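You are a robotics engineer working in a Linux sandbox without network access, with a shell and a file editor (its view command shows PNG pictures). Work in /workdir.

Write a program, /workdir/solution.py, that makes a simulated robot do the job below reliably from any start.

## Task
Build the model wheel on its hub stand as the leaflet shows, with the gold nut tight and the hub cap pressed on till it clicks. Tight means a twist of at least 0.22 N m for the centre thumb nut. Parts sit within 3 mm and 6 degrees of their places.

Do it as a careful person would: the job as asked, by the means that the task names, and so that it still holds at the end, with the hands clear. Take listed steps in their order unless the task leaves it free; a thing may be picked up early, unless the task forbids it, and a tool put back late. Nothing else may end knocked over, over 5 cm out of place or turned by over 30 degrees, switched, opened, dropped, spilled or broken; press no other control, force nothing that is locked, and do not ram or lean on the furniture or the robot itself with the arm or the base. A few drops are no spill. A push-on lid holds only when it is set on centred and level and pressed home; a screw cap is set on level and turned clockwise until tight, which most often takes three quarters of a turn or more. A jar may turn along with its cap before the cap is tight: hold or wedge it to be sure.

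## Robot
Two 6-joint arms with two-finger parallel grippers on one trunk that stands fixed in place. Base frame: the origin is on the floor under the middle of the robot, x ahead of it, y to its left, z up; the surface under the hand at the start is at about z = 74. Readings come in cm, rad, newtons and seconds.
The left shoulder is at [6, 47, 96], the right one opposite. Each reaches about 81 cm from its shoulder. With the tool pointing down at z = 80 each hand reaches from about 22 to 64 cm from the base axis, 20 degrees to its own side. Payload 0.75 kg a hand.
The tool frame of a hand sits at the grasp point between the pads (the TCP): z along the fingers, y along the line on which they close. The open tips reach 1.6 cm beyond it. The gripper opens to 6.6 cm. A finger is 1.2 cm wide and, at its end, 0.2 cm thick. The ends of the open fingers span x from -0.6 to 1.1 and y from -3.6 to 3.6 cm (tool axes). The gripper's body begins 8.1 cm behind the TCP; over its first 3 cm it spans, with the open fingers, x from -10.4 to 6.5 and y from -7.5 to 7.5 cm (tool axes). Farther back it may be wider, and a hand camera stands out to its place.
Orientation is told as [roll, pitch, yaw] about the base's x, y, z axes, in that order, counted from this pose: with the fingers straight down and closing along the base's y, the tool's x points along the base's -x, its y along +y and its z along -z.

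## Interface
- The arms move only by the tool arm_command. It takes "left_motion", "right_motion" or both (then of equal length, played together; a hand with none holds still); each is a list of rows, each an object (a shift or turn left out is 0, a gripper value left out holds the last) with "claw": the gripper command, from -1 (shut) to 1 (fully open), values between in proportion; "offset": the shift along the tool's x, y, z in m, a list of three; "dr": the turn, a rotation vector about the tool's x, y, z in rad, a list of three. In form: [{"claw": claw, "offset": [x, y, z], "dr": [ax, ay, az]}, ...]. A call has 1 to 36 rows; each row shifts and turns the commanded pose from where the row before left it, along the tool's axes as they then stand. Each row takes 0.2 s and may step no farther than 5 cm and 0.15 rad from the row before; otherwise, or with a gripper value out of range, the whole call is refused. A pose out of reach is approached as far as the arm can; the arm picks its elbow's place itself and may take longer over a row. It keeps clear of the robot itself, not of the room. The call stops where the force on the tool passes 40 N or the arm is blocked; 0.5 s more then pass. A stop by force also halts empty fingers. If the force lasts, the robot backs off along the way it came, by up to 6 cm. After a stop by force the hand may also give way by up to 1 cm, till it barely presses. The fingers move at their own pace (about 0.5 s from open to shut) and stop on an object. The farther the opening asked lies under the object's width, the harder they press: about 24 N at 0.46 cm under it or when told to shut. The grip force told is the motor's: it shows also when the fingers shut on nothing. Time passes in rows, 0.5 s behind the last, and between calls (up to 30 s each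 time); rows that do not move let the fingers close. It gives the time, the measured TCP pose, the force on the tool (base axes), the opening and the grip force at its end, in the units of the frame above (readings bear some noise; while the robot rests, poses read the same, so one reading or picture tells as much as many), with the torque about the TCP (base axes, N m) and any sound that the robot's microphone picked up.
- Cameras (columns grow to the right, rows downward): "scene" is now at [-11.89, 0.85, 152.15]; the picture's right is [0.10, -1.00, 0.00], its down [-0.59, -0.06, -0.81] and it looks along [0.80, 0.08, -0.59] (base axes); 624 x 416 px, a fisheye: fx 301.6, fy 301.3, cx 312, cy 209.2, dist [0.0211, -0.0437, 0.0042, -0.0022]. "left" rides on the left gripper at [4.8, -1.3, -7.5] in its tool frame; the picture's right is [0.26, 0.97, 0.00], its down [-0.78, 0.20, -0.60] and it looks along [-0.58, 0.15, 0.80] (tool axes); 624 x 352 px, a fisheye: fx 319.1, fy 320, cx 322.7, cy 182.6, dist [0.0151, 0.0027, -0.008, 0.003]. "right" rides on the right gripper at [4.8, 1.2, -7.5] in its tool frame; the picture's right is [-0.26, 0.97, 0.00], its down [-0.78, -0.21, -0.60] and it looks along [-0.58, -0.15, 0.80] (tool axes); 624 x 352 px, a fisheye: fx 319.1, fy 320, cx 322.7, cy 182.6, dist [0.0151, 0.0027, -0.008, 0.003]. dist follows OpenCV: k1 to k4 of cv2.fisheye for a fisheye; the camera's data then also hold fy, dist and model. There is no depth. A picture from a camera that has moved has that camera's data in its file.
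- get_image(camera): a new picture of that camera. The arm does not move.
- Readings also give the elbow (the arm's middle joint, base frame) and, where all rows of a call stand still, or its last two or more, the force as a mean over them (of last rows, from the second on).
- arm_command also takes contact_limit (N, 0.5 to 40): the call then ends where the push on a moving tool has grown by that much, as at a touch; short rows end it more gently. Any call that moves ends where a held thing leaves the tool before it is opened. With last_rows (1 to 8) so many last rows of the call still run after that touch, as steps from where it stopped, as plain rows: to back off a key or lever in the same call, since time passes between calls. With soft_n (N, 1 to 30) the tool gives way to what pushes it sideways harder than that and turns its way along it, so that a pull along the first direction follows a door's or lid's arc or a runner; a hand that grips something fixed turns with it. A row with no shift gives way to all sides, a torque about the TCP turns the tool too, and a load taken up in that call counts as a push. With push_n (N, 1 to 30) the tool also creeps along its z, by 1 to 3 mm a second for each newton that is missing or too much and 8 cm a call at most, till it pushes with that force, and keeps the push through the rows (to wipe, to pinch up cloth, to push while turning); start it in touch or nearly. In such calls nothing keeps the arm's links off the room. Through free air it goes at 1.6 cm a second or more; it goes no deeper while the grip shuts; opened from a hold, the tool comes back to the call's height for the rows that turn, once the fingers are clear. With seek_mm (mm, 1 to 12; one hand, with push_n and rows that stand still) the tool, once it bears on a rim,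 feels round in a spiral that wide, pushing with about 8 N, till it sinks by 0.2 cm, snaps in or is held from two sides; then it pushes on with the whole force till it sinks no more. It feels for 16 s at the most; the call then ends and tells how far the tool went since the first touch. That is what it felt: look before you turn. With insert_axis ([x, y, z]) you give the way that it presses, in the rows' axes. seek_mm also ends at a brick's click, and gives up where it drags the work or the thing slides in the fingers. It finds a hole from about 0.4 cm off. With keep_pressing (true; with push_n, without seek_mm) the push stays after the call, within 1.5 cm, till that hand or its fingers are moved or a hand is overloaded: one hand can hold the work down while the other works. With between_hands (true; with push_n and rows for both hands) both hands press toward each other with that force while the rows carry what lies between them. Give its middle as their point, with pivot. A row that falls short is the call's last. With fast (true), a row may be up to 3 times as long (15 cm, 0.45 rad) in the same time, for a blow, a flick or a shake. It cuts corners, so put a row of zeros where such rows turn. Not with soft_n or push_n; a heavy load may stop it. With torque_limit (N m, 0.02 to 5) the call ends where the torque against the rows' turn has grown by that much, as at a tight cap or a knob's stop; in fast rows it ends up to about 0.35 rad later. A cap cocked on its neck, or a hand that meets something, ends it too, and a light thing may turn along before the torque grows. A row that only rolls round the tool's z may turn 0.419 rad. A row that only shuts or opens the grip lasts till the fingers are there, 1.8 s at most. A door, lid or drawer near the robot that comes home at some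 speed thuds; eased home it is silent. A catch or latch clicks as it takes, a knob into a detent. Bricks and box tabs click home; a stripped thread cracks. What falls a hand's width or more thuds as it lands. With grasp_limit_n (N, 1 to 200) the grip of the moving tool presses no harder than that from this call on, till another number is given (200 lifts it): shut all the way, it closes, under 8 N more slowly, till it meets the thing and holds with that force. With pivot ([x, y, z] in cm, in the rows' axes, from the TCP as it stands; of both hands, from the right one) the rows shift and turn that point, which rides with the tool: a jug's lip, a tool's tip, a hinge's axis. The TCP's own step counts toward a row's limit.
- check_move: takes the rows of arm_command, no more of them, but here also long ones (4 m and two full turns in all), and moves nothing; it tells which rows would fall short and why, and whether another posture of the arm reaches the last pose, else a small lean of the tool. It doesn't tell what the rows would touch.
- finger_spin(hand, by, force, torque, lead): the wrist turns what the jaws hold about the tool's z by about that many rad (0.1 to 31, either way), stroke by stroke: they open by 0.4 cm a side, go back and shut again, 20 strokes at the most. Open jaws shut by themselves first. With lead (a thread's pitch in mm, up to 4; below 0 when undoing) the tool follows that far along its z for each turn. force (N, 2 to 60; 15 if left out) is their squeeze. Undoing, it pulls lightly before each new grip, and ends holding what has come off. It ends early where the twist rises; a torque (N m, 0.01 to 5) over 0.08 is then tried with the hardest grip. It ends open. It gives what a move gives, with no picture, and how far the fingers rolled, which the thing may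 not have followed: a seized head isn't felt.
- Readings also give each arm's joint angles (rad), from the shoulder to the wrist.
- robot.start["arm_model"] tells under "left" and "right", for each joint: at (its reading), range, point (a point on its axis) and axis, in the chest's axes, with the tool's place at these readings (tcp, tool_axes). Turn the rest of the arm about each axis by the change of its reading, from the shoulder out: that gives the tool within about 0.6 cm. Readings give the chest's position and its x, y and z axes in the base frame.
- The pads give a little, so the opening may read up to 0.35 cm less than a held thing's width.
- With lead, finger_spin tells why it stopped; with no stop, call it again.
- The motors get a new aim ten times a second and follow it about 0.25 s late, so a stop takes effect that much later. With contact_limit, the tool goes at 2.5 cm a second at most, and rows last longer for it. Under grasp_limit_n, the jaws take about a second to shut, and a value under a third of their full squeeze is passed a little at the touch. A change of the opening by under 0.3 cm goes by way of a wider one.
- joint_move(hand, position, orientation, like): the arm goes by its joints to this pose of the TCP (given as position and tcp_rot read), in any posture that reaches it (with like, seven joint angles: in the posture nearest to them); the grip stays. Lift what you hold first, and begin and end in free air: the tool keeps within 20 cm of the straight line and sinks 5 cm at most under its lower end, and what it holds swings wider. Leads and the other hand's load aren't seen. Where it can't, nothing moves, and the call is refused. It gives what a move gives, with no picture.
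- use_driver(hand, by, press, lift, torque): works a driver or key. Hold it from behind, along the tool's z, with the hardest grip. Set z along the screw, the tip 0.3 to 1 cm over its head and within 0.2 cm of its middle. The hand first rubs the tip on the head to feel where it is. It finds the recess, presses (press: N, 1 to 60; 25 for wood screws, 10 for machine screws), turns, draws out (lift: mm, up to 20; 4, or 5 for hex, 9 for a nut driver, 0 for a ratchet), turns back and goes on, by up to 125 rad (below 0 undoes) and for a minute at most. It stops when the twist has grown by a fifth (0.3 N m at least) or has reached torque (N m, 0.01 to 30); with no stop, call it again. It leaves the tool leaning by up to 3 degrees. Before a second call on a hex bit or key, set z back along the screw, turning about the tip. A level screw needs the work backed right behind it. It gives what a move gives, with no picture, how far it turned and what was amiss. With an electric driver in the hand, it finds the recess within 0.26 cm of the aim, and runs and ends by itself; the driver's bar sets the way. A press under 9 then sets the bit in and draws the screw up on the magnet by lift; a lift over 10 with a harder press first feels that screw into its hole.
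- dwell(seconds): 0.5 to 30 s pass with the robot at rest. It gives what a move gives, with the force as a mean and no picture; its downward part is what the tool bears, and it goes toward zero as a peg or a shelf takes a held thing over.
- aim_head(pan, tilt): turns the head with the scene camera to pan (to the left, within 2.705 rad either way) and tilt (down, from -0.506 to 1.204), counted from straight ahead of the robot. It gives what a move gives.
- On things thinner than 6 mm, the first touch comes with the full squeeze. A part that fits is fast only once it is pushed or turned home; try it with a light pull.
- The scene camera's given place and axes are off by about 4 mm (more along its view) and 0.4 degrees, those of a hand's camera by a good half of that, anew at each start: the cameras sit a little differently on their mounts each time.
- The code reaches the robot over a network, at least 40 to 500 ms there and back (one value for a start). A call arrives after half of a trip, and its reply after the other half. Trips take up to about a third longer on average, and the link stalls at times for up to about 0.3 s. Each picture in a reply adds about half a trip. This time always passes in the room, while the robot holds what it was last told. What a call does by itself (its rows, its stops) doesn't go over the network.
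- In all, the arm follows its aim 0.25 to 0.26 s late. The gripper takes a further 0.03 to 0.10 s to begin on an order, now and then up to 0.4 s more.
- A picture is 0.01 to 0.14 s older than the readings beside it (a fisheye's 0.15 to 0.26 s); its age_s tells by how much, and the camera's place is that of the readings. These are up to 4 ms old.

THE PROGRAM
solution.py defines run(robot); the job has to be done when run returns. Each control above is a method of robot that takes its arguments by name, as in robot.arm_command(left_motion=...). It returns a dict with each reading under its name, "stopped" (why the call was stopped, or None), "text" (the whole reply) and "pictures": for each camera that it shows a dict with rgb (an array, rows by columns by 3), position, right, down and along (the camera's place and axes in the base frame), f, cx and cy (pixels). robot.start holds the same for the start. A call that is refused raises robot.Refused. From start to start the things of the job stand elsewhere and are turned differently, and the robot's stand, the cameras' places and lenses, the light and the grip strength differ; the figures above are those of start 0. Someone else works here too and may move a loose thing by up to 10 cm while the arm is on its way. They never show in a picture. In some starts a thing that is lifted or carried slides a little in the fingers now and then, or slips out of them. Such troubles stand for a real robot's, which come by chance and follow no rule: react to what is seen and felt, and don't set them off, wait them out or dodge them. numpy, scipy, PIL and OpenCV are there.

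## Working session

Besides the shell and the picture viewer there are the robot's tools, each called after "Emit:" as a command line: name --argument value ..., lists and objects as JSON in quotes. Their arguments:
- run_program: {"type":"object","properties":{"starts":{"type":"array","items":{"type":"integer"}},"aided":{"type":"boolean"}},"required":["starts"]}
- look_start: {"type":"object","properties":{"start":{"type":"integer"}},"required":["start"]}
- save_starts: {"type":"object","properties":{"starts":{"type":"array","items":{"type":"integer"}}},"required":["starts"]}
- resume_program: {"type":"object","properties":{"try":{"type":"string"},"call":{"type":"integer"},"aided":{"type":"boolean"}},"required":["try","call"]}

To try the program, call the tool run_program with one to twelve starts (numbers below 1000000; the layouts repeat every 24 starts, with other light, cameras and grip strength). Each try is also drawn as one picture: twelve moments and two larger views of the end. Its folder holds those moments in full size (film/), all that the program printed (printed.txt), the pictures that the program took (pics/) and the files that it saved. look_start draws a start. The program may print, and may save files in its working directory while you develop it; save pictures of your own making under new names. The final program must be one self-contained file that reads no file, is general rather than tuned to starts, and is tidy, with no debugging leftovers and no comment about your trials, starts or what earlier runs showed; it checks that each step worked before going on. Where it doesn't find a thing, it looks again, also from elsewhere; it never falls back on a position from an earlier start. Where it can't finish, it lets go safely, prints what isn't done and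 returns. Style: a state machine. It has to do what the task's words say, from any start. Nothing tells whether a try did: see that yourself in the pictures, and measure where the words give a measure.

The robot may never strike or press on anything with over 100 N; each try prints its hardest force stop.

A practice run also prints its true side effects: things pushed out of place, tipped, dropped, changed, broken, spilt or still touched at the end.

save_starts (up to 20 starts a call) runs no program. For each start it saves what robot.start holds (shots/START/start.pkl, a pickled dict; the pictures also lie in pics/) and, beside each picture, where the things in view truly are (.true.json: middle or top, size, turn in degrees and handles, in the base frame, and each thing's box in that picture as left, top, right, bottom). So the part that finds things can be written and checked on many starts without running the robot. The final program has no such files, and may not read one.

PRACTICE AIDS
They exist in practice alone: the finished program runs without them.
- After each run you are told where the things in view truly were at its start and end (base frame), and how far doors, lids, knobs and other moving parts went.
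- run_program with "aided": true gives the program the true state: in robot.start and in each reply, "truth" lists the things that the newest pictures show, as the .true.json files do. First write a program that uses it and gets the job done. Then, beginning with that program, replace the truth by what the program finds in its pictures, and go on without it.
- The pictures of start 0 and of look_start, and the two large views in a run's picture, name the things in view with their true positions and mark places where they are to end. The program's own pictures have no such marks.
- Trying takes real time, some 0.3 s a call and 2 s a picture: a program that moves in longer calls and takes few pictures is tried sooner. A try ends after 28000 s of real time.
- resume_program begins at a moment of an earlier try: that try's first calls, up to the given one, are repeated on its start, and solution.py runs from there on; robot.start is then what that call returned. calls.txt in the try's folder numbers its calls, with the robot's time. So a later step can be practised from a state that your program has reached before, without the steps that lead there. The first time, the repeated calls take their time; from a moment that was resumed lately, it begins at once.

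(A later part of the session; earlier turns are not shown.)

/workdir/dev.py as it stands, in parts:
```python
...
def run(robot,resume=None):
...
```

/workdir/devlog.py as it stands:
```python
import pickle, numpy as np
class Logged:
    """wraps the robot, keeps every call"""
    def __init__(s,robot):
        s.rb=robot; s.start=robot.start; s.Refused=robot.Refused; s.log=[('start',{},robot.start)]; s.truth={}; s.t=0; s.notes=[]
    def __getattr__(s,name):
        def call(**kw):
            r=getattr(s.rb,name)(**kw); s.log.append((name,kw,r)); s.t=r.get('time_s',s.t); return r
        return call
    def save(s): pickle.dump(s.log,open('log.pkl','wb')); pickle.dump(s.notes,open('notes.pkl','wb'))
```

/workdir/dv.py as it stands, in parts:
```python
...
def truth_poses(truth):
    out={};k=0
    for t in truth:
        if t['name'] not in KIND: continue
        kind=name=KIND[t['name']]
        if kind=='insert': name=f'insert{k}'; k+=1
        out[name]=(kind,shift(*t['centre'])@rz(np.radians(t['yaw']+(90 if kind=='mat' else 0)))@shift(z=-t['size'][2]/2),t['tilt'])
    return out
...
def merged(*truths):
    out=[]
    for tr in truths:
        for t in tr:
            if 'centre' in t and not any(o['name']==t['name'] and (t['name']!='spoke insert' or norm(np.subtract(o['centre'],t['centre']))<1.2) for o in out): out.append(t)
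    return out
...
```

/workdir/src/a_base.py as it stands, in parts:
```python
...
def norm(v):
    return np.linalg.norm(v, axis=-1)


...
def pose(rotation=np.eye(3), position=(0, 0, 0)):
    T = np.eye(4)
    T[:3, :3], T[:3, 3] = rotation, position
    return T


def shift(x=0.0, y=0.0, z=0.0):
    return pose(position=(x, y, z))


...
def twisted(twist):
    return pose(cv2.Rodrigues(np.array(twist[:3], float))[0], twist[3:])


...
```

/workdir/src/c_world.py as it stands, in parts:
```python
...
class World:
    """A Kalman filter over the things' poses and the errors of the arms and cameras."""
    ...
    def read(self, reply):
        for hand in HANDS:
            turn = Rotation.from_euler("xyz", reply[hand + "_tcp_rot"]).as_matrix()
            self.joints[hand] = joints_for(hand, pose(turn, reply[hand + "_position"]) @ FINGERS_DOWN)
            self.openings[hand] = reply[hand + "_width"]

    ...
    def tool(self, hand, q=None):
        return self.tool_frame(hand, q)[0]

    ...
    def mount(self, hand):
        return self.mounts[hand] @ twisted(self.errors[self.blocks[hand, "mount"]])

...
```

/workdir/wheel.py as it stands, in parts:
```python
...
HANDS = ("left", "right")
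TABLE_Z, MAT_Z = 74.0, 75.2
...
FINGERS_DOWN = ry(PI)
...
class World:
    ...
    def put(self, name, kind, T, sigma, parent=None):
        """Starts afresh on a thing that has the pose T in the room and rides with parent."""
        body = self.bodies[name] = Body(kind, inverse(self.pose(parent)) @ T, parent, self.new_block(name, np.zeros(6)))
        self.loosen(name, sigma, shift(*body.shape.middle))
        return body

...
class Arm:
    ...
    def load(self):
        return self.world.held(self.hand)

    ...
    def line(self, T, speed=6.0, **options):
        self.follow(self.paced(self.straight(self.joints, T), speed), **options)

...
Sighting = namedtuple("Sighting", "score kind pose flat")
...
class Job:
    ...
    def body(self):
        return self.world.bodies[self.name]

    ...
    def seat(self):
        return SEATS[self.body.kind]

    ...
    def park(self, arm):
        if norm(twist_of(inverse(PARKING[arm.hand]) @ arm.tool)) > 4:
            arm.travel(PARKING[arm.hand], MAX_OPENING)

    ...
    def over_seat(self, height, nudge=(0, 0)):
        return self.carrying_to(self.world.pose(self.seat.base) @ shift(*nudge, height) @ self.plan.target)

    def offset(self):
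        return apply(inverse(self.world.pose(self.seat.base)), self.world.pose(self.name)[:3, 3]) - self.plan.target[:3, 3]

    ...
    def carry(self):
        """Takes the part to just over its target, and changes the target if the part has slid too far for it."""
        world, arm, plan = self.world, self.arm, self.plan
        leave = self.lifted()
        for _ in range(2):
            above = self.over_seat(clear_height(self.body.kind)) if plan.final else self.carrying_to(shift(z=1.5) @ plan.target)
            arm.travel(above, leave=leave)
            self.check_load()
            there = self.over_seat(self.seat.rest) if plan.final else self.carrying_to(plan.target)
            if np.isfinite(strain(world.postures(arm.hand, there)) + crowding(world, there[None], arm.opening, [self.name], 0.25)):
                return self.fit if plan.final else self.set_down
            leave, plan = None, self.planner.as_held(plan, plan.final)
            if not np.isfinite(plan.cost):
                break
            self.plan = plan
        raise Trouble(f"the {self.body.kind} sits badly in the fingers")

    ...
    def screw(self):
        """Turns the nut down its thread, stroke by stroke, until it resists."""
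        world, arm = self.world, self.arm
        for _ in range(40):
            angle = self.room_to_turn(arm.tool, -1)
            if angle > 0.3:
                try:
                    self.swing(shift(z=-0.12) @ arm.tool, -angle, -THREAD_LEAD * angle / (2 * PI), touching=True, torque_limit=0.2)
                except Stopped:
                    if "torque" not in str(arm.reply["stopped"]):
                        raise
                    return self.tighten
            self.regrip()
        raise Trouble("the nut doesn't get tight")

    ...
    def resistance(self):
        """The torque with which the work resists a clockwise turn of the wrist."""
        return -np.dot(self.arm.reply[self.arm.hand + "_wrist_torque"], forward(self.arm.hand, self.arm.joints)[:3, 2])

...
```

```bash
cd /workdir && cat > dry.py <<'E'
# dry run without pictures or physics: exercises states and planner on true layouts
from dev import *
import dev, json, glob
wheel.friction=lambda q:(np.zeros(6),np.full(6,1e-6))
class R:
    Refused=ValueError
    def __init__(s,start): s.start=start; s.T={h:pose(Rotation.from_euler('xyz',s.start[h+'_tcp_rot']).as_matrix(),s.start[h+'_position'])@FINGERS_DOWN for h in HANDS}; s.w={h:6.6 for h in HANDS}; s.t=0; s.tq=0
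    def rep(s,**k):
        r=dict(stopped=None,text='',time_s=s.t)
        for h in HANDS: r.update({h+'_position':s.T[h][:3,3],h+'_tcp_rot':Rotation.from_matrix((s.T[h]@FINGERS_DOWN)[:3,:3]).as_euler('xyz'),h+'_width':s.w[h],h+'_wrist_torque':[0,0,s.tq]})
        return r|k
    def arm_command(s,**k):
        j=Dry.me
        if k.get('torque_limit') and j.offset()[2]<0: s.tq=.45; return s.rep(stopped='torque')
        for h in HANDS:
            for r in k.get(h+'_motion',[]):
                assert norm(np.array(r.get('dr',[0,0,0])))<=.15 and norm(np.array(r.get('offset',[0,0,0])))<=.05
                s.T[h]=s.T[h]@twisted(np.r_[r.get('dr',[0,0,0]),100*np.array(r.get('offset',[0,0,0]))]); s.t+=.2
                if 'claw' in r: s.w[h]=3.3*(r['claw']+1) or (j.plan.width or .1)-.1
        s.t+=.8
        return s.rep(text='click' if 'push_n' in k else '')
class V: 
    def __init__(s,e): s.eye=e
class Dry(Dev):
    def search(s):
        w=s.world; Dry.me=s
        if w.bodies: return s.finish
        for a in s.arms.values(): s.park(a)
        for n,(k,T,tilt) in sorted(s.TP.items(),key=lambda x:x[0]!='mat'): w.put(n,k,T,np.zeros(6),None if k=='mat' else 'mat').sure=k=='mat'
        w.leaflet=w.pose('mat')@shift(15.5+8); return s.choose
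    def look(s,*a):
        for b in s.world.bodies.values(): b.seen=b.shown=.9
        return V((s.arm.tool@s.world.mount(s.arm.hand))[:3,3])
    def fit(s):
        n=super().fit(); s.arm.line(s.over_seat(s.seat.rest if s.body.kind!='cap' else 0)); return n
World.track=lambda *a:None
wheel.recognise=lambda w,v,n:Sighting(.9,w.bodies[n].kind,w.pose(n),True)
dev.Dev=Dry
os.makedirs('/tmp/d',exist_ok=True); os.chdir('/tmp/d')
for k in map(int,sys.argv[1:]):
    tr=merged(*[j if isinstance(j,list) else j.get('things',j) for f in sorted(glob.glob(f'/workdir/shots/{k}/pics/*.true.json')) for j in [json.load(open(f))]])
    Dry.TP=truth_poses(tr)
    for n,(kind,T,tilt) in Dry.TP.items():
        if tilt: T[2,3]=MAT_Z
    os.makedirs(f'/tmp/d/{k}',exist_ok=True); os.chdir(f'/tmp/d/{k}'); r=R(pickle.load(open(f'/workdir/shots/{k}/start.pkl','rb'))); t=time.process_time(); print(k,end=' '); run(r)
    txt=open('dev.txt').read(); print('   t %.0f cpu %.0f'%(r.t,time.process_time()-t),'set-downs',txt.count('set_down'),[l for l in txt.split('\n') if '!!' in l][:-1][:4])
    if 'Traceback' in txt: print(txt[-900:])
E
python dry.py 8 6
```

```text
8 The wheel is built; the nut was tightened with 0.45 N m and the cap clicked.
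   t 508 cpu 17 set-downs 0 []
6 The wheel is built; the nut was tightened with 0.39 N m and the cap clicked.
   t 1252 cpu 15 set-downs 1 ["508 890 !! tighten: the nut doesn't get tight"]
```

```bash
cd /workdir && (nohup python dry.py 0 1 2 3 4 5 7 9 10 11 12 13 14 15 16 17 18 19 20 21 22 23 > dry.txt 2>&1 &) ; sleep 1
```

```text
(no output)
```

Emit:
run_program --starts '[8,0,6,9,10,11]' --aided true

```text
start 8: the program ran to its end; ended at 1015 s after 599 calls; force stops 0; side effects: none; picture: runs/010_start8/film.png
truly, at the start (base frame, cm): brake disc middle [52.0, 19.0, 76.0], turned -90.0 degrees; brake caliper middle [54.3, -7.2, 76.4], turned -131.0 degrees; wheel rim middle [53.5, -19.5, 77.0], turned -166.0 degrees; model tyre middle [39.0, 31.0, 76.9], turned -90.0 degrees; spacer collar middle [37.8, -14.2, 75.6], turned -137.0 degrees; spoke insert middle [55.3, -35.0, 76.2], turned -129.0 degrees; spoke insert middle [40.0, -24.2, 76.2], turned -30.0 degrees; spoke insert middle [32.6, -32.4, 76.2], turned -157.0 degrees; spoke insert middle [35.7, -43.4, 75.0], turned -77.0 degrees; spoke insert middle [42.3, -36.1, 76.2], turned 62.0 degrees; centre thumb nut middle [31.0, -16.1, 75.8], turned 81.0 degrees; hub cap middle [51.3, 26.8, 76.0], turned -149.0 degrees; hub stand middle [41.5, 0.5, 79.4], turned -90.0 degrees; wheel board middle [43.5, 0.5, 74.6], turned -90.0 degrees; wheel leaflet middle [77.0, 0.4, 87.3], turned -88.0 degrees
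truly, at the end (base frame, cm): brake disc middle [41.9, -0.2, 78.2], turned -124.0 degrees; wheel rim middle [41.8, -0.1, 78.8], turned -164.0 degrees; model tyre middle [41.8, -0.1, 79.1], turned -122.0 degrees; spacer collar middle [41.9, -0.1, 80.8], turned -119.0 degrees; spoke insert middle [46.8, 1.3, 80.4], turned 17.0 degrees; spoke insert middle [44.7, -4.3, 80.4], turned -56.0 degrees; spoke insert middle [38.7, -4.1, 80.4], turned -127.0 degrees; spoke insert middle [42.0, 5.0, 80.4], turned 90.0 degrees; spoke insert middle [37.0, 1.5, 80.4], turned 160.0 degrees; centre thumb nut middle [41.8, -0.1, 81.9], turned 120.0 degrees; hub cap middle [41.8, -0.1, 83.5], turned -162.0 degrees
Not done: cap

start 0: the program ran to its end; ended at 746 s after 409 calls; force stops 0; side effects: none; picture: runs/010_start0/film.png
truly, at the start (base frame, cm): brake disc middle [52.7, 24.5, 76.0], turned -10.0 degrees; brake caliper middle [38.6, -11.4, 76.4], turned 120.0 degrees; wheel rim middle [54.9, -18.8, 77.0], turned 119.0 degrees; model tyre middle [35.1, 34.2, 76.9], turned 173.0 degrees; spacer collar middle [59.3, 6.0, 75.5], turned 145.0 degrees; spoke insert middle [50.1, -39.3, 76.2], turned -93.0 degrees; spoke insert middle [29.6, -43.0, 75.7], turned 1.0 degrees; spoke insert middle [27.2, -24.3, 75.9], turned -142.0 degrees; spoke insert middle [34.8, -42.7, 75.7], turned 16.0 degrees; spoke insert middle [39.2, -33.8, 76.2], turned -154.0 degrees; centre thumb nut middle [63.6, 18.3, 74.6], turned -162.0 degrees; hub cap middle [31.2, 15.0, 76.0], turned 19.0 degrees; hub stand middle [41.5, 0.5, 79.4], turned -90.0 degrees; wheel board middle [43.5, 0.5, 74.6], turned -90.0 degrees
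truly, at the end (base frame, cm): brake disc middle [41.1, 1.2, 78.2], turned -47.0 degrees; brake caliper middle [36.8, -1.2, 77.6], turned -150.0 degrees; wheel rim middle [41.0, 1.2, 78.8], turned 118.0 degrees; model tyre middle [41.1, 1.2, 79.1], turned 150.0 degrees; spacer collar middle [41.1, 1.2, 80.8], turned 3.0 degrees; spoke insert middle [50.1, -39.3, 76.2], turned -93.0 degrees; spoke insert middle [29.6, -43.1, 75.7], turned 1.0 degrees; spoke insert middle [26.0, -24.7, 75.0], turned -178.0 degrees; spoke insert middle [34.9, -42.9, 75.7], turned 17.0 degrees; spoke insert middle [39.2, -33.8, 76.2], turned -154.0 degrees; centre thumb nut middle [41.0, 1.2, 81.9], turned 156.0 degrees; hub cap middle [31.2, 15.0, 76.0], turned 19.0 degrees
Not done: nut, insert, insert, insert, insert, insert, cap

start 6: the program ran to its end; ended at 1281 s after 751 calls; force stops 0; side effects: none; picture: runs/010_start6/film.png
truly, at the start (base frame, cm): brake disc middle [68.9, 18.0, 76.0], turned 28.0 degrees; brake caliper middle [39.4, -2.5, 76.4], turned -1.0 degrees; wheel rim middle [57.8, -25.4, 77.0], turned 2.0 degrees; model tyre middle [45.8, 31.7, 76.9], turned -157.0 degrees; spacer collar middle [35.6, 14.1, 74.4], turned -45.0 degrees; spoke insert middle [42.3, -21.2, 76.2], turned -100.0 degrees; spoke insert middle [34.8, -19.7, 75.0], turned -173.0 degrees; spoke insert middle [37.5, -9.6, 76.1], turned 95.0 degrees; spoke insert middle [47.0, -44.8, 75.0], turned 149.0 degrees; spoke insert middle [57.2, -42.6, 75.7], turned 37.0 degrees; centre thumb nut middle [70.9, -18.5, 74.6], turned 90.0 degrees; hub cap middle [38.4, -26.6, 76.0], turned 176.0 degrees; hub stand middle [51.5, 0.5, 79.4], turned -90.0 degrees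; wheel board middle [53.5, 0.5, 74.6], turned -90.0 degrees
truly, at the end (base frame, cm): brake disc middle [50.7, 1.3, 78.2], turned 46.0 degrees; brake caliper middle [46.3, -1.0, 77.6], turned -151.0 degrees; wheel rim middle [50.6, 1.3, 78.8], turned 44.0 degrees; model tyre middle [50.6, 1.3, 79.1], turned 118.0 degrees; spacer collar middle [50.7, 1.3, 80.8], turned -115.0 degrees; spoke insert middle [42.4, -21.1, 76.2], turned -100.0 degrees; spoke insert middle [34.8, -19.7, 75.0], turned -173.0 degrees; spoke insert middle [37.1, -9.5, 76.0], turned 96.0 degrees; spoke insert middle [47.0, -44.8, 75.0], turned 149.0 degrees; spoke insert middle [57.3, -42.8, 75.6], turned 37.0 degrees; centre thumb nut middle [50.6, 1.3, 81.9], turned 42.0 degrees; hub cap middle [38.5, -26.5, 76.0], turned 176.0 degrees
Not done: nut, insert, insert, insert, insert, insert, cap

start 9: the program ran to its end; ended at 2032 s after 1069 calls; force stops 0; side effects: none; picture: runs/010_start9/film.png
truly, at the start (base frame, cm): brake disc middle [64.8, 11.7, 75.8], turned -88.0 degrees; brake caliper middle [61.6, -10.1, 76.4], turned -58.0 degrees; wheel rim middle [61.8, -26.1, 77.0], turned -2.0 degrees; model tyre middle [48.7, 34.6, 76.9], turned 146.0 degrees; spacer collar middle [33.1, 8.3, 75.6], turned -108.0 degrees; spoke insert middle [44.0, -18.6, 76.2], turned -64.0 degrees; spoke insert middle [40.9, -42.5, 76.2], turned -179.0 degrees; spoke insert middle [32.0, -32.5, 76.0], turned -114.0 degrees; spoke insert middle [29.8, -21.2, 75.0], turned -169.0 degrees; spoke insert middle [55.0, -44.5, 76.2], turned 12.0 degrees; centre thumb nut middle [31.3, -5.2, 75.2], turned -19.0 degrees; hub cap middle [28.9, 0.9, 74.8], turned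 -173.0 degrees; hub stand middle [46.5, -4.5, 79.4], turned -90.0 degrees; wheel board middle [48.5, -4.5, 74.6], turned -90.0 degrees
truly, at the end (base frame, cm): brake disc middle [47.0, -5.1, 78.2], turned -148.0 degrees; wheel rim middle [47.0, -5.1, 78.8], turned 54.0 degrees; model tyre middle [47.0, -5.0, 79.1], turned 141.0 degrees; spacer collar middle [46.9, -5.1, 80.8], turned -122.0 degrees; spoke insert middle [43.9, -9.2, 80.4], turned -126.0 degrees; spoke insert middle [42.1, -3.5, 80.4], turned 163.0 degrees; spoke insert middle [46.9, 0.1, 80.4], turned 90.0 degrees; spoke insert middle [51.9, -3.5, 80.4], turned 19.0 degrees; spoke insert middle [50.0, -9.2, 80.4], turned -53.0 degrees; centre thumb nut middle [46.9, -5.1, 81.9], turned -132.0 degrees; hub cap middle [35.6, 4.4, 76.0], turned -71.0 degrees
Not done: cap

start 10: the program ran to its end; ended at 1229 s after 612 calls; force stops 1, the hardest at 40 N; side effects: none; picture: runs/010_start10/film.png
truly, at the start (base frame, cm): brake disc middle [50.5, 11.9, 76.0], turned -125.0 degrees; brake caliper middle [30.9, 14.6, 74.8], turned -7.0 degrees; wheel rim middle [61.4, -21.5, 77.0], turned -180.0 degrees; model tyre middle [48.4, 32.6, 76.9], turned 149.0 degrees; spacer collar middle [63.6, 9.0, 75.6], turned -27.0 degrees; spoke insert middle [30.0, -14.8, 75.0], turned -176.0 degrees; spoke insert middle [33.7, 0.7, 76.2], turned -34.0 degrees; spoke insert middle [60.3, -39.4, 76.2], turned 29.0 degrees; spoke insert middle [37.2, -49.9, 75.0], turned 29.0 degrees; spoke insert middle [42.7, -35.7, 76.2], turned -171.0 degrees; centre thumb nut middle [35.3, -23.5, 75.8], turned 28.0 degrees; hub cap middle [44.5, -18.3, 76.0], turned -62.0 degrees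; hub stand middle [46.5, -4.5, 79.4], turned -90.0 degrees; wheel board middle [48.5, -4.5, 74.6], turned -90.0 degrees
truly, at the end (base frame, cm): brake disc middle [47.1, -3.9, 78.2], turned -94.0 degrees; wheel rim middle [47.1, -3.8, 78.8], turned -162.0 degrees; model tyre middle [47.2, -3.9, 79.1], turned 179.0 degrees; spacer collar middle [47.1, -3.8, 80.8], turned 36.0 degrees; spoke insert middle [50.3, -7.9, 80.4], turned -54.0 degrees; spoke insert middle [44.2, -7.9, 80.4], turned -126.0 degrees; spoke insert middle [52.0, -2.2, 80.4], turned 19.0 degrees; spoke insert middle [47.1, 1.3, 80.4], turned 91.0 degrees; spoke insert middle [42.3, -2.3, 80.4], turned 163.0 degrees; centre thumb nut middle [47.1, -3.8, 81.9], turned 74.0 degrees; hub cap middle [47.1, -3.8, 83.5], turned -69.0 degrees
Not done: cap

start 11: the program ran to its end; ended at 1113 s after 631 calls; force stops 5, the hardest at 40 N; side effects: none; picture: runs/010_start11/film.png
truly, at the start (base frame, cm): brake disc middle [60.0, 10.3, 76.0], turned 21.0 degrees; brake caliper middle [35.8, 13.5, 76.4], turned -122.0 degrees; wheel rim middle [49.2, -23.2, 77.0], turned 176.0 degrees; model tyre middle [45.4, 34.9, 76.9], turned 161.0 degrees; spacer collar middle [59.7, -7.6, 75.6], turned 42.0 degrees; spoke insert middle [36.0, -18.8, 76.2], turned 50.0 degrees; spoke insert middle [31.6, -26.6, 75.9], turned -71.0 degrees; spoke insert middle [34.1, -9.3, 76.2], turned 167.0 degrees; spoke insert middle [52.3, -48.4, 75.0], turned -90.0 degrees; spoke insert middle [62.5, -30.8, 76.2], turned -37.0 degrees; centre thumb nut middle [46.3, 20.0, 75.8], turned 81.0 degrees; hub cap middle [67.5, -21.3, 74.8], turned -92.0 degrees; hub stand middle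 [46.5, -4.5, 79.4], turned -90.0 degrees; wheel board middle [48.5, -4.5, 74.6], turned -90.0 degrees
truly, at the end (base frame, cm): brake disc middle [46.7, -4.6, 78.2], turned -9.0 degrees; brake caliper middle [42.8, -7.5, 77.6], turned -143.0 degrees; wheel rim middle [46.7, -4.5, 78.8], turned -161.0 degrees; model tyre middle [46.7, -4.6, 79.1], turned 72.0 degrees; spacer collar middle [46.8, -4.5, 80.8], turned -67.0 degrees; spoke insert middle [49.8, -8.6, 80.4], turned -53.0 degrees; spoke insert middle [46.7, 0.5, 80.4], turned 92.0 degrees; spoke insert middle [41.9, -3.1, 80.4], turned 163.0 degrees; spoke insert middle [52.6, -48.3, 75.0], turned -81.0 degrees; spoke insert middle [51.6, -2.9, 80.4], turned 19.0 degrees; centre thumb nut middle [46.7, -4.5, 81.9], turned 137.0 degrees; hub cap middle [67.5, -21.3, 74.8], turned -92.0 degrees
Not done: insert, cap
```

```bash
cd /workdir; cut -c1-150 dry.txt | paste - - | sed 's/The wheel is built; the nut was tightened with//; s/N m and the cap clicked.//' | cut -c1-170; grep -v "  look\|  rec" runs/010_start8/dev.txt | cut -c1-170 | awk 'NR<75'
```

```text
0  0.42 	   t 516 cpu 14 set-downs 0 []
1  0.45 	   t 518 cpu 16 set-downs 0 []
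2  0.45 	   t 1250 cpu 22 set-downs 0 ["536 926 !! tighten: the nut doesn't get tight"]
3 Not done: insert, cap	   t 1193 cpu 20 set-downs 0 ["538 920 !! tighten: the nut doesn't get tight", '578 1040 !! prepare: no way to take the insert', '579 1042 !! prep
4  0.39 	   t 545 cpu 17 set-downs 1 []
5  0.45 	   t 1273 cpu 25 set-downs 2 ["546 916 !! tighten: the nut doesn't get tight"]
7 Not done: insert, cap	   t 506 cpu 18 set-downs 1 ['159 328 !! prepare: no way to take the insert', '160 333 !! prepare: no way to take the insert', '230 487 !! prepare
9  0.45 	   t 564 cpu 18 set-downs 1 []
10  0.45 	   t 550 cpu 16 set-downs 1 []
11  0.39 	   t 531 cpu 15 set-downs 0 []
12  0.45 	   t 548 cpu 15 set-downs 1 []
13  0.45 	   t 521 cpu 18 set-downs 0 []
14  0.45 	   t 539 cpu 19 set-downs 0 []
15  0.45 	   t 564 cpu 21 set-downs 1 []
16  0.45 	   t 1264 cpu 21 set-downs 0 ["541 920 !! tighten: the nut doesn't get tight"]
17  0.43 	   t 561 cpu 19 set-downs 1 []
18  0.42 	   t 554 cpu 20 set-downs 1 []
19  0.45 	   t 1249 cpu 19 set-downs 0 ["539 922 !! tighten: the nut doesn't get tight"]
20  0.42 	   t 569 cpu 19 set-downs 2 []
21  0.42 	   t 594 cpu 15 set-downs 3 []
22  0.45 	   t 1162 cpu 24 set-downs 1 ["509 842 !! tighten: the nut doesn't get tight"]
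23  0.39 	   t 507 cpu 16 set-downs 0 []
4 7 search None  cpu 4.1
8 18 inspect stand stand [41.7   0.31 79.39] seen 0.81 shown 0.95 tilt 0/0 err [ 0.2  -0.19 -0.01] dyaw -0 cpu 3.0
10 23 inspect disc disc [52.32 18.78 76.  ] seen 0.82 shown 0.89 tilt 0/0 err [ 0.32 -0.22  0.  ] cpu 0.4
10 23 prepare disc left cost 0.3 final 1 open 6.6 tilt 7 pitch 8 cpu 1.1
16 34 pick disc w 4.72 cpu 0.2
18 37 carry disc  cpu 0.4
28 50 fit disc  cpu 0.6
31 54 release disc  cpu 0.0
33 56 verify disc  cpu 0.2
33 56 accept disc  cpu 0.0
35 60 inspect caliper caliper [54.74 -6.88 76.35] seen 0.84 shown 0.89 tilt 0/0 err [-1.26 -4.28 -0.05] dyaw 3 cpu 0.4
35 60 prepare caliper right cost 0.1 final 1 open 4.6 tilt 15 pitch 15 cpu 0.1
38 69 !! pick: the caliper doesn't lie as it did
38 69 pick caliper w 6.60 cpu 0.5
40 72 recover caliper  cpu 0.0
44 77 !! inspect: no caliper at the place where it was believed to be
44 77 inspect caliper  cpu 1.5
47 84     new caliper [55.89 -3.16 76.35] seen 0.00 shown 0.00 tilt 0/0 err [-0.11 -0.56 -0.05] dyaw -116
47 84 search caliper  cpu 0.2
49 88 inspect caliper caliper [56.01 -3.04 76.35] seen 0.85 shown 0.85 tilt 0/0 err [ 0.01 -0.44 -0.05] dyaw 2 cpu 0.4
49 88 prepare caliper right cost 0.3 final 1 open 4.6 tilt 23 pitch 23 cpu 0.1
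54 97 pick caliper w 2.75 cpu 0.3
56 100 carry caliper  cpu 0.5
64 110 fit caliper  cpu 0.8
67 114 release caliper  cpu 0.0
69 117 verify caliper  cpu 0.6
69 117 accept caliper  cpu 0.0
73 122 inspect spacer spacer [ 37.7  -14.56  75.64] seen 0.85 shown 0.99 tilt 0/0 err [-0.1  -0.36  0.04] cpu 0.9
73 122 make_way spacer  cpu 1.6
75 126 inspect rim rim [ 53.41 -19.91  77.02] seen 0.75 shown 0.76 tilt 0/0 err [-0.09 -0.41  0.02] dyaw -0 cpu 0.9
75 126 prepare rim right cost 0.0 final 1 open 2.5 tilt 7 pitch 8 cpu 0.5
80 135 pick rim w 0.72 cpu 0.4
82 139 carry rim  cpu 0.4
90 150 fit rim  cpu 0.6
93 154 release rim  cpu 0.0
95 156 verify rim  cpu 0.7
95 156 accept rim  cpu 0.0
98 163 inspect tyre tyre [39.13 30.85 76.89] seen 0.65 shown 0.91 tilt 0/0 err [ 0.13 -0.15 -0.01] cpu 0.4
98 163 prepare tyre left cost 0.1 final 1 open 3.8 tilt 0 pitch 0 cpu 2.3
104 174 pick tyre w 2.08 cpu 0.4
106 178 carry tyre  cpu 0.6
114 188 fit tyre  cpu 0.8
117 193 release tyre  cpu 0.0
119 195 verify tyre  cpu 0.7
119 195 accept tyre  cpu 0.0
119 195 prepare spacer right cost 0.3 final 1 open 5.4 tilt 7 pitch 8 cpu 1.5
126 210 pick spacer w 3.43 cpu 0.5
128 213 carry spacer  cpu 0.5
146 236 fit spacer  cpu 1.6
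149 240 release spacer  cpu 0.0
151 242 verify spacer  cpu 0.6
151 242 accept spacer  cpu 0.0
153 244 inspect nut nut [ 30.9  -16.33  75.85] seen 0.76 shown 0.97 tilt 0/0 err [-0.1  -0.23  0.05] dyaw 6 cpu 0.4
153 244 prepare nut right cost 0.1 final 1 open 5.2 tilt 8 pitch 8 cpu 2.0
159 256 pick nut w 3.32 cpu 0.5
161 260 carry nut  cpu 0.5
170 271 fit nut  cpu 0.9
   #278 stopped in row 19 (right hand): the torque grew by the amount asked; the commanded pose is now the measured one
278 500 screw nut  cpu 7.4
278 500     twist -0.31 q6 0.651
279 501     twist 0.33 q6 0.666
280 502     twist 0.36 q6 0.683
281 504     twist 0.30 q6 0.710
282 505     twist 0.42 q6 0.734
282 505 tighten nut  cpu 0.0
284 509 release nut  cpu 0.0
286 510 verify nut  cpu 0.6
286 510 accept nut  cpu 0.0
288 514 inspect insert insert [ 42.13 -36.34  76.2 ] seen 0.83 shown 1.00 tilt 0/0 err [-0.17 -0.24  0.  ] dyaw 0 cpu 0.5
288 514 prepare insert right cost 0.3 final 1 open 2.4 tilt 8 pitch 7 cpu 0.5
293 523 pick insert w 0.48 cpu 0.3
295 528 carry insert  cpu 0.5
303 538 fit insert  cpu 0.9
306 542 release insert  cpu 0.0
```

```bash
cd /workdir && ls -l --time-style=+%H:%M runs/010_*/log.pkl | awk '{print $5,$6,$7}'; cat > lg.sh <<'E'
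#!/bin/bash
# lg.sh run from to [all]
awk -v a=$2 -v b=$3 '{n=$1; sub("#","",n); if(n+0>=a && n+0<=b) print}' /workdir/runs/$1/dev.txt | sed 's/cpu.*//; s/; the commanded pose.*//; s/  */ /g; s/\[ /[/g' | if [ "$4" = all ]; then cat; else grep -v " look \| rec "; fi | cut -c1-170
E
chmod +x lg.sh; grep -n "cap" runs/010_start8/dev.txt | head -1; ./lg.sh 010_start8 395 470 all | sed -n '1,60p'
```

```text
80133967 13:03 runs/010_start0/log.pkl
110131275 13:23 runs/010_start10/log.pkl
109142875 13:19 runs/010_start11/log.pkl
138386173 13:27 runs/010_start6/log.pkl
107570358 13:17 runs/010_start8/log.pkl
189837176 13:56 runs/010_start9/log.pkl
265:482 798     look cap [51.45 26.59 76.1 ] seen 0.73 shown 0.74 tilt 2/0 err [ 0.15 -0.21  0.1 ]
395 670 look insert [46.27 1.72 82.49] seen 0.64 shown 0.71 tilt 1/1 err [0.17 -0.18 -0.01] dyaw 1 off [-0.1 0.01 2.06] 2 w 0.48
395 670 carry insert+++ 
397 672 look insert [46.3 1.67 82.27] seen 0.61 shown 0.70 tilt 0/2 err [0.1 -0.13 -0.03] dyaw 0 off [-0.13 -0.06 1.84] 0 w 0.48
404 681 look insert [46.39 1.83 80.5 ] seen 0.65 shown 0.51 tilt 1/1 err [0.09 -0.17 0. ] dyaw 1 off [0.07 -0.04 0.06] 1 w 0.49
404 681 fit insert+++ 
407 686 release insert+++ 
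409 688 look insert [46.46 1.73 80.48] seen 0.70 shown 0.83 tilt 1/0 err [0.06 -0.17 0.08] dyaw 1 off [0.02 -0.16 0.04] 1 w 6.60
409 688 verify insert+++ 
409 688 accept insert+++ 
411 692 look insert [34.68 -43.11 76.26] seen 0.08 shown 1.00 tilt 24/0 err [-1.02 0.29 1.26] dyaw 165
411 692 rec insert 0.80 flat
411 692 inspect insert++++ insert [35.49 -43.62 75.02] seen 0.83 shown 1.00 tilt 0/0 err [-0.21 -0.22 0.02] dyaw 0 
411 692 prepare insert++++ right cost 0.6 final 1 open 2.4 tilt 23 pitch 23 
413 696 look insert [35.5 -43.63 75.04] seen 0.67 shown 0.98 tilt 0/0 err [-0.2 -0.23 0.04] dyaw 0
416 701 pick insert++++ w 0.48 
418 707 look insert [41.44 5.22 82.55] seen 0.62 shown 0.68 tilt 1/1 err [0.04 -0.18 0.15] dyaw 0 off [-0.17 -0. 2.1 ] 1 w 0.48
418 707 carry insert++++ 
420 709 look insert [41.42 5.27 82.36] seen 0.60 shown 0.68 tilt 0/1 err [0.02 -0.13 0.16] dyaw 1 off [-0.15 0.05 1.91] 0 w 0.48
427 718 look insert [41.65 5.43 80.6 ] seen 0.72 shown 0.43 tilt 1/1 err [0.05 -0.17 0.2 ] dyaw 0 off [0.12 -0.04 0.15] 1 w 0.48
427 718 fit insert++++ 
430 723 release insert++++ 
432 725 look insert [41.45 5.12 81.11] seen 0.64 shown 0.94 tilt 6/0 err [-0.05 -0.38 0.71] dyaw 1 off [-0.19 0.02 0.67] 6 w 6.60
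434 730 look insert [41.54 5.36 80.75] seen 0.60 shown 0.87 tilt 6/0 err [0.04 -0.14 0.35] dyaw 1 off [0.07 0.08 0.31] 6 w 6.60
434 730 !! verify: the insert isn't home
434 730 verify insert++++ 
434 730 recover insert++++ 
434 730 prepare insert++++ left cost 0.2 final 1 open 2.4 tilt 2 pitch 8 
437 739 look insert [41.58 5.52 80.73] seen 0.76 shown 0.76 tilt 2/0 err [0.08 0.02 0.33] dyaw -0 off [0.15 0.09 0.28] 2 w 6.58
440 744 pick insert++++ w 0.49 
443 747 look insert [41.73 5.19 82.62] seen 0.61 shown 0.62 tilt 2/1 err [0.03 -0.01 0.22] dyaw -0 off [-0.05 -0.28 2.16] 2 w 0.48
448 754 look insert [41.57 5.32 81.46] seen 0.64 shown 0.61 tilt 1/1 err [0.07 0.02 0.26] dyaw -0 off [-0.02 -0.04 1.01] 1 w 0.48
451 757 look insert [41.62 5.4 82.52] seen 0.68 shown 0.61 tilt 0/0 err [0.02 -0. 0.22] dyaw 0 off [0.07 -0.04 2.07] 0 w 0.48
456 764 look insert [41.58 5.38 81.4 ] seen 0.60 shown 0.61 tilt 1/1 err [-0.02 -0.02 0.3 ] dyaw 0 off [0.02 -0.01 0.95] 1 w 0.48
459 767 look insert [41.6 5.42 82.47] seen 0.67 shown 0.61 tilt 0/0 err [-0. -0.08 0.17] dyaw 0 off [0.07 -0.01 2.02] 0 w 0.48
465 775 look insert [41.59 5.48 81.14] seen 0.71 shown 0.40 tilt 2/4 err [-0.01 -0.02 0.24] dyaw -1 off [0.13 0. 0.69] 2 w 0.52
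468 779 look insert [41.6 5.38 82.44] seen 0.43 shown 0.63 tilt 3/4 err [-0. -0.02 0.24] dyaw -1 off [-0. -0.05 1.99] 3 w 0.48
```

```bash
cd /workdir && ./lg.sh 010_start8 482 530 all | cut -c1-150; grep -h "   #" runs/010_*/dev.txt | sed 's/#[0-9]*//; s/row [0-9]*//; s/[-0-9.]\+/N/g' | sort | uniq -c
```

```text
482 798 look cap [51.45 26.59 76.1 ] seen 0.73 shown 0.74 tilt 2/0 err [0.15 -0.21 0.1 ]
482 798 rec cap 0.85 flat
484 801 look cap [51.45 26.59 76.1 ] seen 0.84 shown 0.71 tilt 2/0 err [0.15 -0.21 0.1 ]
484 801 rec cap 0.88 flat
484 801 inspect cap cap [51.51 26.62 75.99] seen 0.88 shown 0.72 tilt 0/0 err [0.21 -0.18 -0.01] 
484 801 prepare cap left cost 0.2 final 1 open 4.3 tilt 8 pitch 8 
486 806 look cap [51.51 26.6 76. ] seen 0.86 shown 0.73 tilt 0/0 err [0.21 -0.2 0. ]
489 810 pick cap w 2.36 
491 814 look cap [41.79 0.42 85.05] seen 0.57 shown 0.54 tilt 2/1 err [0.19 -0.18 -0.25] off [-0.14 0.3 1.62] 2 w 2.36
491 814 carry cap 
494 817 look cap [41.53 0.31 85.25] seen 0.50 shown 0.50 tilt 0/1 err [0.13 -0.19 -0.25] off [-0.01 0.03 1.82] 0 w 2.36
500 825 look cap [41.56 0.23 83.55] seen 0.42 shown 0.50 tilt 0/2 err [0.16 -0.17 -0.25] off [0.08 0.06 0.12] 0 w 2.36
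500 825 fit cap 
 #501 heard: snap
503 835 press cap 
506 838 release cap 
508 840 look cap [41.44 0.3 83.72] seen 0.70 shown 0.74 tilt 4/0 err [-0.06 -0. 0.22] off [0.06 -0.03 0.29] 4 w 6.55
510 844 look cap [41.44 0.29 83.7 ] seen 0.79 shown 0.74 tilt 3/0 err [-0.06 -0.01 0.2 ] off [0.05 -0.02 0.27] 3 w 6.55
510 844 !! verify: the cap isn't home
510 844 verify cap 
510 844 recover cap 
510 844 prepare cap 
512 847 look cap [41.45 0.29 83.69] seen 0.71 shown 0.75 tilt 2/0 err [-0.05 -0.01 0.19] off [0.04 -0.02 0.26] 2 w 6.55
517 860 tamp cap 
519 861 look cap [41.52 0.24 83.49] seen 0.63 shown 0.74 tilt 0/0 err [0.02 -0.06 -0.01] off [0.07 0.03 0.06] 0 w 6.60
521 865 look cap [41.49 0.29 83.65] seen 0.77 shown 0.72 tilt 2/0 err [-0.01 -0.01 0.15] off [0.02 0.02 0.22] 2 w 6.60
521 865 !! verify: the cap isn't home
521 865 verify cap 
521 865 recover cap 
521 865 prepare cap 
523 868 look cap [41.46 0.29 83.69] seen 0.72 shown 0.74 tilt 1/0 err [-0.04 -0.01 0.19] off [0.03 -0.02 0.25] 1 w 6.60
528 881 tamp cap 
530 882 look cap [41.48 0.34 83.72] seen 0.69 shown 0.76 tilt 2/0 err [-0.12 0.14 0.22] off [-0.01 0. 0.29] 2 w 6.59
      1     heard: pop
      3     heard: snap
      1     stopped in  (left hand): it sank and bears again, or is held from two sides; the commanded pose is now the measured one
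      4     stopped in  (left hand): the held thing left the tool; the commanded pose is now the measured one
      4     stopped in  (left hand): the torque grew by the amount asked; the commanded pose is now the measured one
      1     stopped in  (right hand): the arm was blocked (forearm on something outside); the commanded pose is now the measured one
      7     stopped in  (right hand): the arm was blocked; the commanded pose is now the measured one
      6     stopped in  (right hand): the force on the tool passed its limit at N N (the readings are from after the stop); the commanded pose is now the measured one
      1     stopped in  (right hand): the held thing left the tool; the commanded pose is now the measured one
      4     stopped in  (right hand): the torque grew by the amount asked; the commanded pose is now the measured one
    174     stops so far: N, the hardest at N N
      1     the left tool went since the first touch: [N, N, N]
     32     the right forearm leant on something, up to N N
      7     the right tool went since the first touch: [N, N, N]
```

```bash
cd /workdir && grep -n "leant\|blocked\|passed its\|pop\|left the tool" runs/010_*/dev.txt | sed 's/runs.010_//; s/dev.txt:[0-9]*: *//; s/; the comm.*//; s/(the read.*//' | awk '/leant/{if(c[substr($0,1,7)]++>1)next}1' | cut -c1-130; ./lg.sh 010_start0 165 420 | grep -v twist | head -40
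```

```text
start0/311 575 !! screw: the left arm stopped: stopped in row 16 (left hand): the held thing left the tool
start0/#311 stopped in row 16 (left hand): the held thing left the tool
start10/609 1222 !! release: the right arm stopped: stopped in row 1 (right hand): the force on the tool passed its limit at 40 N 
start10/#609 stopped in row 1 (right hand): the force on the tool passed its limit at 40 N 
start11/200 340 !! screw: the left arm stopped: stopped in row 5 (left hand): the held thing left the tool
start11/#200 stopped in row 5 (left hand): the held thing left the tool
start11/408 735 !! set_down: the right arm stopped: stopped in row 7 (right hand): the force on the tool passed its limit at 40 N 
start11/#408 stopped in row 7 (right hand): the force on the tool passed its limit at 40 N 
start11/515 919 !! pick: the right arm stopped: stopped in row 16 (right hand): the arm was blocked
start11/#515 the right forearm leant on something, up to 14 N
start11/#515 stopped in row 16 (right hand): the arm was blocked
start11/#516 the right forearm leant on something, up to 18 N
start11/522 929 !! inspect: the right arm stopped: stopped in row 4 (right hand): the force on the tool passed its limit at 40 N 
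start11/#522 stopped in row 4 (right hand): the force on the tool passed its limit at 40 N 
start11/525 933 !! inspect: the right arm stopped: stopped in row 4 (right hand): the arm was blocked
start11/#525 stopped in row 4 (right hand): the arm was blocked
start11/571 1008 !! inspect: the right arm stopped: stopped in row 5 (right hand): the force on the tool passed its limit at 40 N 
start11/#571 stopped in row 5 (right hand): the force on the tool passed its limit at 40 N 
start11/574 1012 !! inspect: the right arm stopped: stopped in row 3 (right hand): the arm was blocked
start11/#574 stopped in row 3 (right hand): the arm was blocked
start11/607 1075 !! pick: the right arm stopped: stopped in row 26 (right hand): the arm was blocked (forearm on something outside
start11/#607 stopped in row 26 (right hand): the arm was blocked (forearm on something outside)
start11/611 1080 !! recover: the right arm stopped: stopped in row 5 (right hand): the arm was blocked
start11/#611 stopped in row 5 (right hand): the arm was blocked
start11/614 1084 !! inspect: the right arm stopped: stopped in row 4 (right hand): the force on the tool passed its limit at 40 N 
start11/#614 stopped in row 4 (right hand): the force on the tool passed its limit at 40 N 
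start11/617 1088 !! inspect: the right arm stopped: stopped in row 4 (right hand): the arm was blocked
start11/#617 stopped in row 4 (right hand): the arm was blocked
start11/622 1099 !! pick: the right arm stopped: stopped in row 14 (right hand): the arm was blocked
start11/#622 stopped in row 14 (right hand): the arm was blocked
start11/627 1105 !! inspect: the right arm stopped: stopped in row 4 (right hand): the force on the tool passed its limit at 40 N 
start11/#627 stopped in row 4 (right hand): the force on the tool passed its limit at 40 N 
start11/630 1109 !! inspect: the right arm stopped: stopped in row 3 (right hand): the arm was blocked
start11/#630 stopped in row 3 (right hand): the arm was blocked
start6/175 320 !! carry: the right arm stopped: stopped in row 8 (right hand): the held thing left the tool
start6/#175 stopped in row 8 (right hand): the held thing left the tool
start6/671 1128 !! screw: the left arm stopped: stopped in row 2 (left hand): the held thing left the tool
start6/#671 stopped in row 2 (left hand): the held thing left the tool
start9/144 277 !! carry: the left arm stopped: stopped in row 12 (left hand): the held thing left the tool
start9/#144 stopped in row 12 (left hand): the held thing left the tool
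start9/#592 heard: pop
168 278 fit spacer 
171 282 release spacer 
173 284 verify spacer 
173 284 accept spacer 
175 287 inspect nut nut [63.6 17.82 74.64] seen 0.92 shown 0.92 tilt 0/0 err [-0. -0.48 0.04] dyaw -2 
175 287 prepare nut left cost 0.1 final 1 open 5.2 tilt 23 pitch 23 
181 298 pick nut w 3.30 
183 302 carry nut 
190 311 fit nut 
 #293 stopped in row 6 (left hand): the torque grew by the amount asked
293 546 screw nut 
303 561 tighten nut 
310 571 tighten nut 
311 575 !! screw: the left arm stopped: stopped in row 16 (left hand): the held thing left the tool
 #311 stopped in row 16 (left hand): the held thing left the tool
311 575 screw nut 
314 579 recover nut 
317 585 new nut [39.07 0.67 83.52] seen 0.00 shown 0.00 tilt 38/0 err [-1.93 -0.53 1.62] dyaw -8
317 585 search nut 
321 592 !! inspect: no nut at the place where it was believed to be
321 592 inspect nut 
324 598 search nut 
326 602 search nut 
328 604 new nut [41.59 2.11 84.51] seen 0.00 shown 0.00 tilt 44/0 err [0.59 0.91 2.61] dyaw -15
328 604 search nut 
332 610 !! inspect: no nut at the place where it was believed to be
332 610 inspect nut 
334 614 new nut [41.69 -8.96 75.84] seen 0.00 shown 0.00 tilt 0/0 err [0.69 -10.16 -6.06] dyaw 4
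334 614 search nut 
339 625 !! inspect: no nut at the place where it was believed to be
339 625 inspect nut 
341 628 search nut 
344 634 new nut [46.19 -9.71 75.84] seen 0.00 shown 0.00 tilt 0/0 err [5.19 -10.91 -6.06] dyaw 14
344 634 search nut 
349 644 !! inspect: no nut at the place where it was believed to be
349 644 inspect nut 
351 647 search nut 
354 653 new nut [46.22 -9.82 75.84] seen 0.00 shown 0.00 tilt 0/0 err [5.22 -11.02 -6.06] dyaw 14
354 653 search nut 
359 662 !! inspect: no nut at the place where it was believed to be
```

```bash
cd /workdir && cat > u11.py <<'E'
from dv import *
# stand motion and nut data through a run
for run in sys.argv[1:]:
    L=load(run); last=None; out=[]
    for i,(n,kw,r) in enumerate(L):
        for t in r.get('truth') or []:
            if t['name']=='hub stand':
                c=(t['centre'][0],t['centre'][1],t['yaw'])
                if last is None or abs(c[0]-last[0])>.15 or abs(c[1]-last[1])>.15 or abs(c[2]-last[2])>1.5: out.append('%d:%s,%s,%d'%(i,*c)); last=c
    print(run,' '.join(out))
E
python u11.py 010_start0 010_start6 010_start8 010_start9 010_start10 010_start11 | cut -c1-520; grep -h "fit nut\|screw nut" runs/010_start{0,6,8,9,10,11}/dev.txt | cut -d' ' -f1,3 | tr '\n' ' '; echo; ./lg.sh 010_start0 262 311 all | cut -c1-130 | sed 's/ tilt.*err/ err/'
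```

```text
010_start0 0:41.5,0.5,-90 311:41.0,1.2,-96
010_start6 0:51.5,0.5,-90 318:51.4,0.3,-91 443:51.2,0.1,-91 506:51.3,0.3,-91 547:51.2,0.5,-91 653:50.9,0.9,-95 670:50.6,1.3,-98
010_start8 0:41.5,0.5,-90 504:41.5,0.3,-90 549:41.6,0.1,-90 571:41.8,0.0,-90
010_start9 0:46.5,-4.5,-90 285:46.3,-4.7,-90 576:46.5,-4.7,-90 578:46.8,-5.1,-90
010_start10 0:46.5,-4.5,-90 535:46.7,-4.4,-90 559:46.8,-4.2,-90 580:47.1,-3.9,-90 603:46.5,-4.5,-89 606:46.9,-4.1,-90 607:47.1,-3.9,-90
010_start11 0:46.5,-4.5,-90 392:46.7,-4.4,-90
190 fit 293 screw 311 screw 200 fit 513 screw 538 fit 626 screw 644 screw 661 screw 671 screw 170 fit 278 screw 237 fit 333 screw 267 fit 362 screw 159 fit 200 screw 216 fit 292 screw 
264 479 look nut [41.3 0.29 82.27] seen 0.63 shown 0.67 err [-0.2 -0.31 0.07] dyaw -2 off [-0.01 -0. 0.31] 0 w 4.41
266 486 look nut [41.29 0.29 82.27] seen 0.55 shown 0.76 err [-0.21 -0.31 0.07] dyaw -2 off [-0.01 -0.01 0.31] 0 w 4.41
272 498 look nut [41.3 0.29 82.18] seen 0.64 shown 0.72 err [-0.2 -0.31 0.08] dyaw -2 off [-0.01 0. 0.22] 0 w 4.41
274 504 look nut [41.29 0.29 82.16] seen 0.63 shown 0.70 err [-0.21 -0.31 0.06] dyaw -2 off [-0. -0.01 0.2 ] 0 w 4.41
280 514 look nut [41.3 0.29 82.1 ] seen 0.59 shown 0.74 err [-0.2 -0.31 0.1 ] dyaw -0 off [-0.01 -0. 0.14] 0 w 4.41
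282 521 look nut [41.29 0.29 82.11] seen 0.56 shown 0.72 err [-0.21 -0.31 0.11] dyaw -1 off [-0. -0.01 0.14] 0 w 4.41
288 534 look nut [41.29 0.29 82.03] seen 0.55 shown 0.72 err [-0.21 -0.31 0.03] dyaw -1 off [-0.01 -0.01 0.06] 0 w 4.41
290 540 look nut [41.28 0.29 82.03] seen 0.57 shown 0.74 err [-0.22 -0.31 0.03] dyaw -1 off [-0.01 -0.02 0.06] 0 w 4.41
 #293 stopped in row 6 (left hand): the torque grew by the amount asked
293 546 screw nut 
293 546 twist -0.14 q6 -1.377
294 548 twist 0.22 q6 -1.361
295 549 twist 0.22 q6 -1.341
296 551 twist 0.32 q6 -1.313
297 552 twist 0.34 q6 -1.291
298 554 twist 0.26 q6 -1.268
299 555 twist 0.33 q6 -1.243
300 557 twist 0.34 q6 -1.213
301 558 twist 0.33 q6 -1.192
302 560 twist 0.30 q6 -1.166
303 561 twist 0.24 q6 -1.128
303 561 tighten nut 
304 562 twist 0.20 q6 -1.089
305 564 twist 0.24 q6 -1.047
306 565 twist 0.24 q6 -1.006
307 567 twist 0.18 q6 -0.967
308 568 twist 0.16 q6 -0.915
309 570 twist 0.07 q6 -0.865
310 571 twist 0.07 q6 -0.806
310 571 tighten nut 
311 575 !! screw: the left arm stopped: stopped in row 16 (left hand): the held thing left the tool
 #311 stopped in row 16 (left hand): the held thing left the tool
311 575 screw nut 
```

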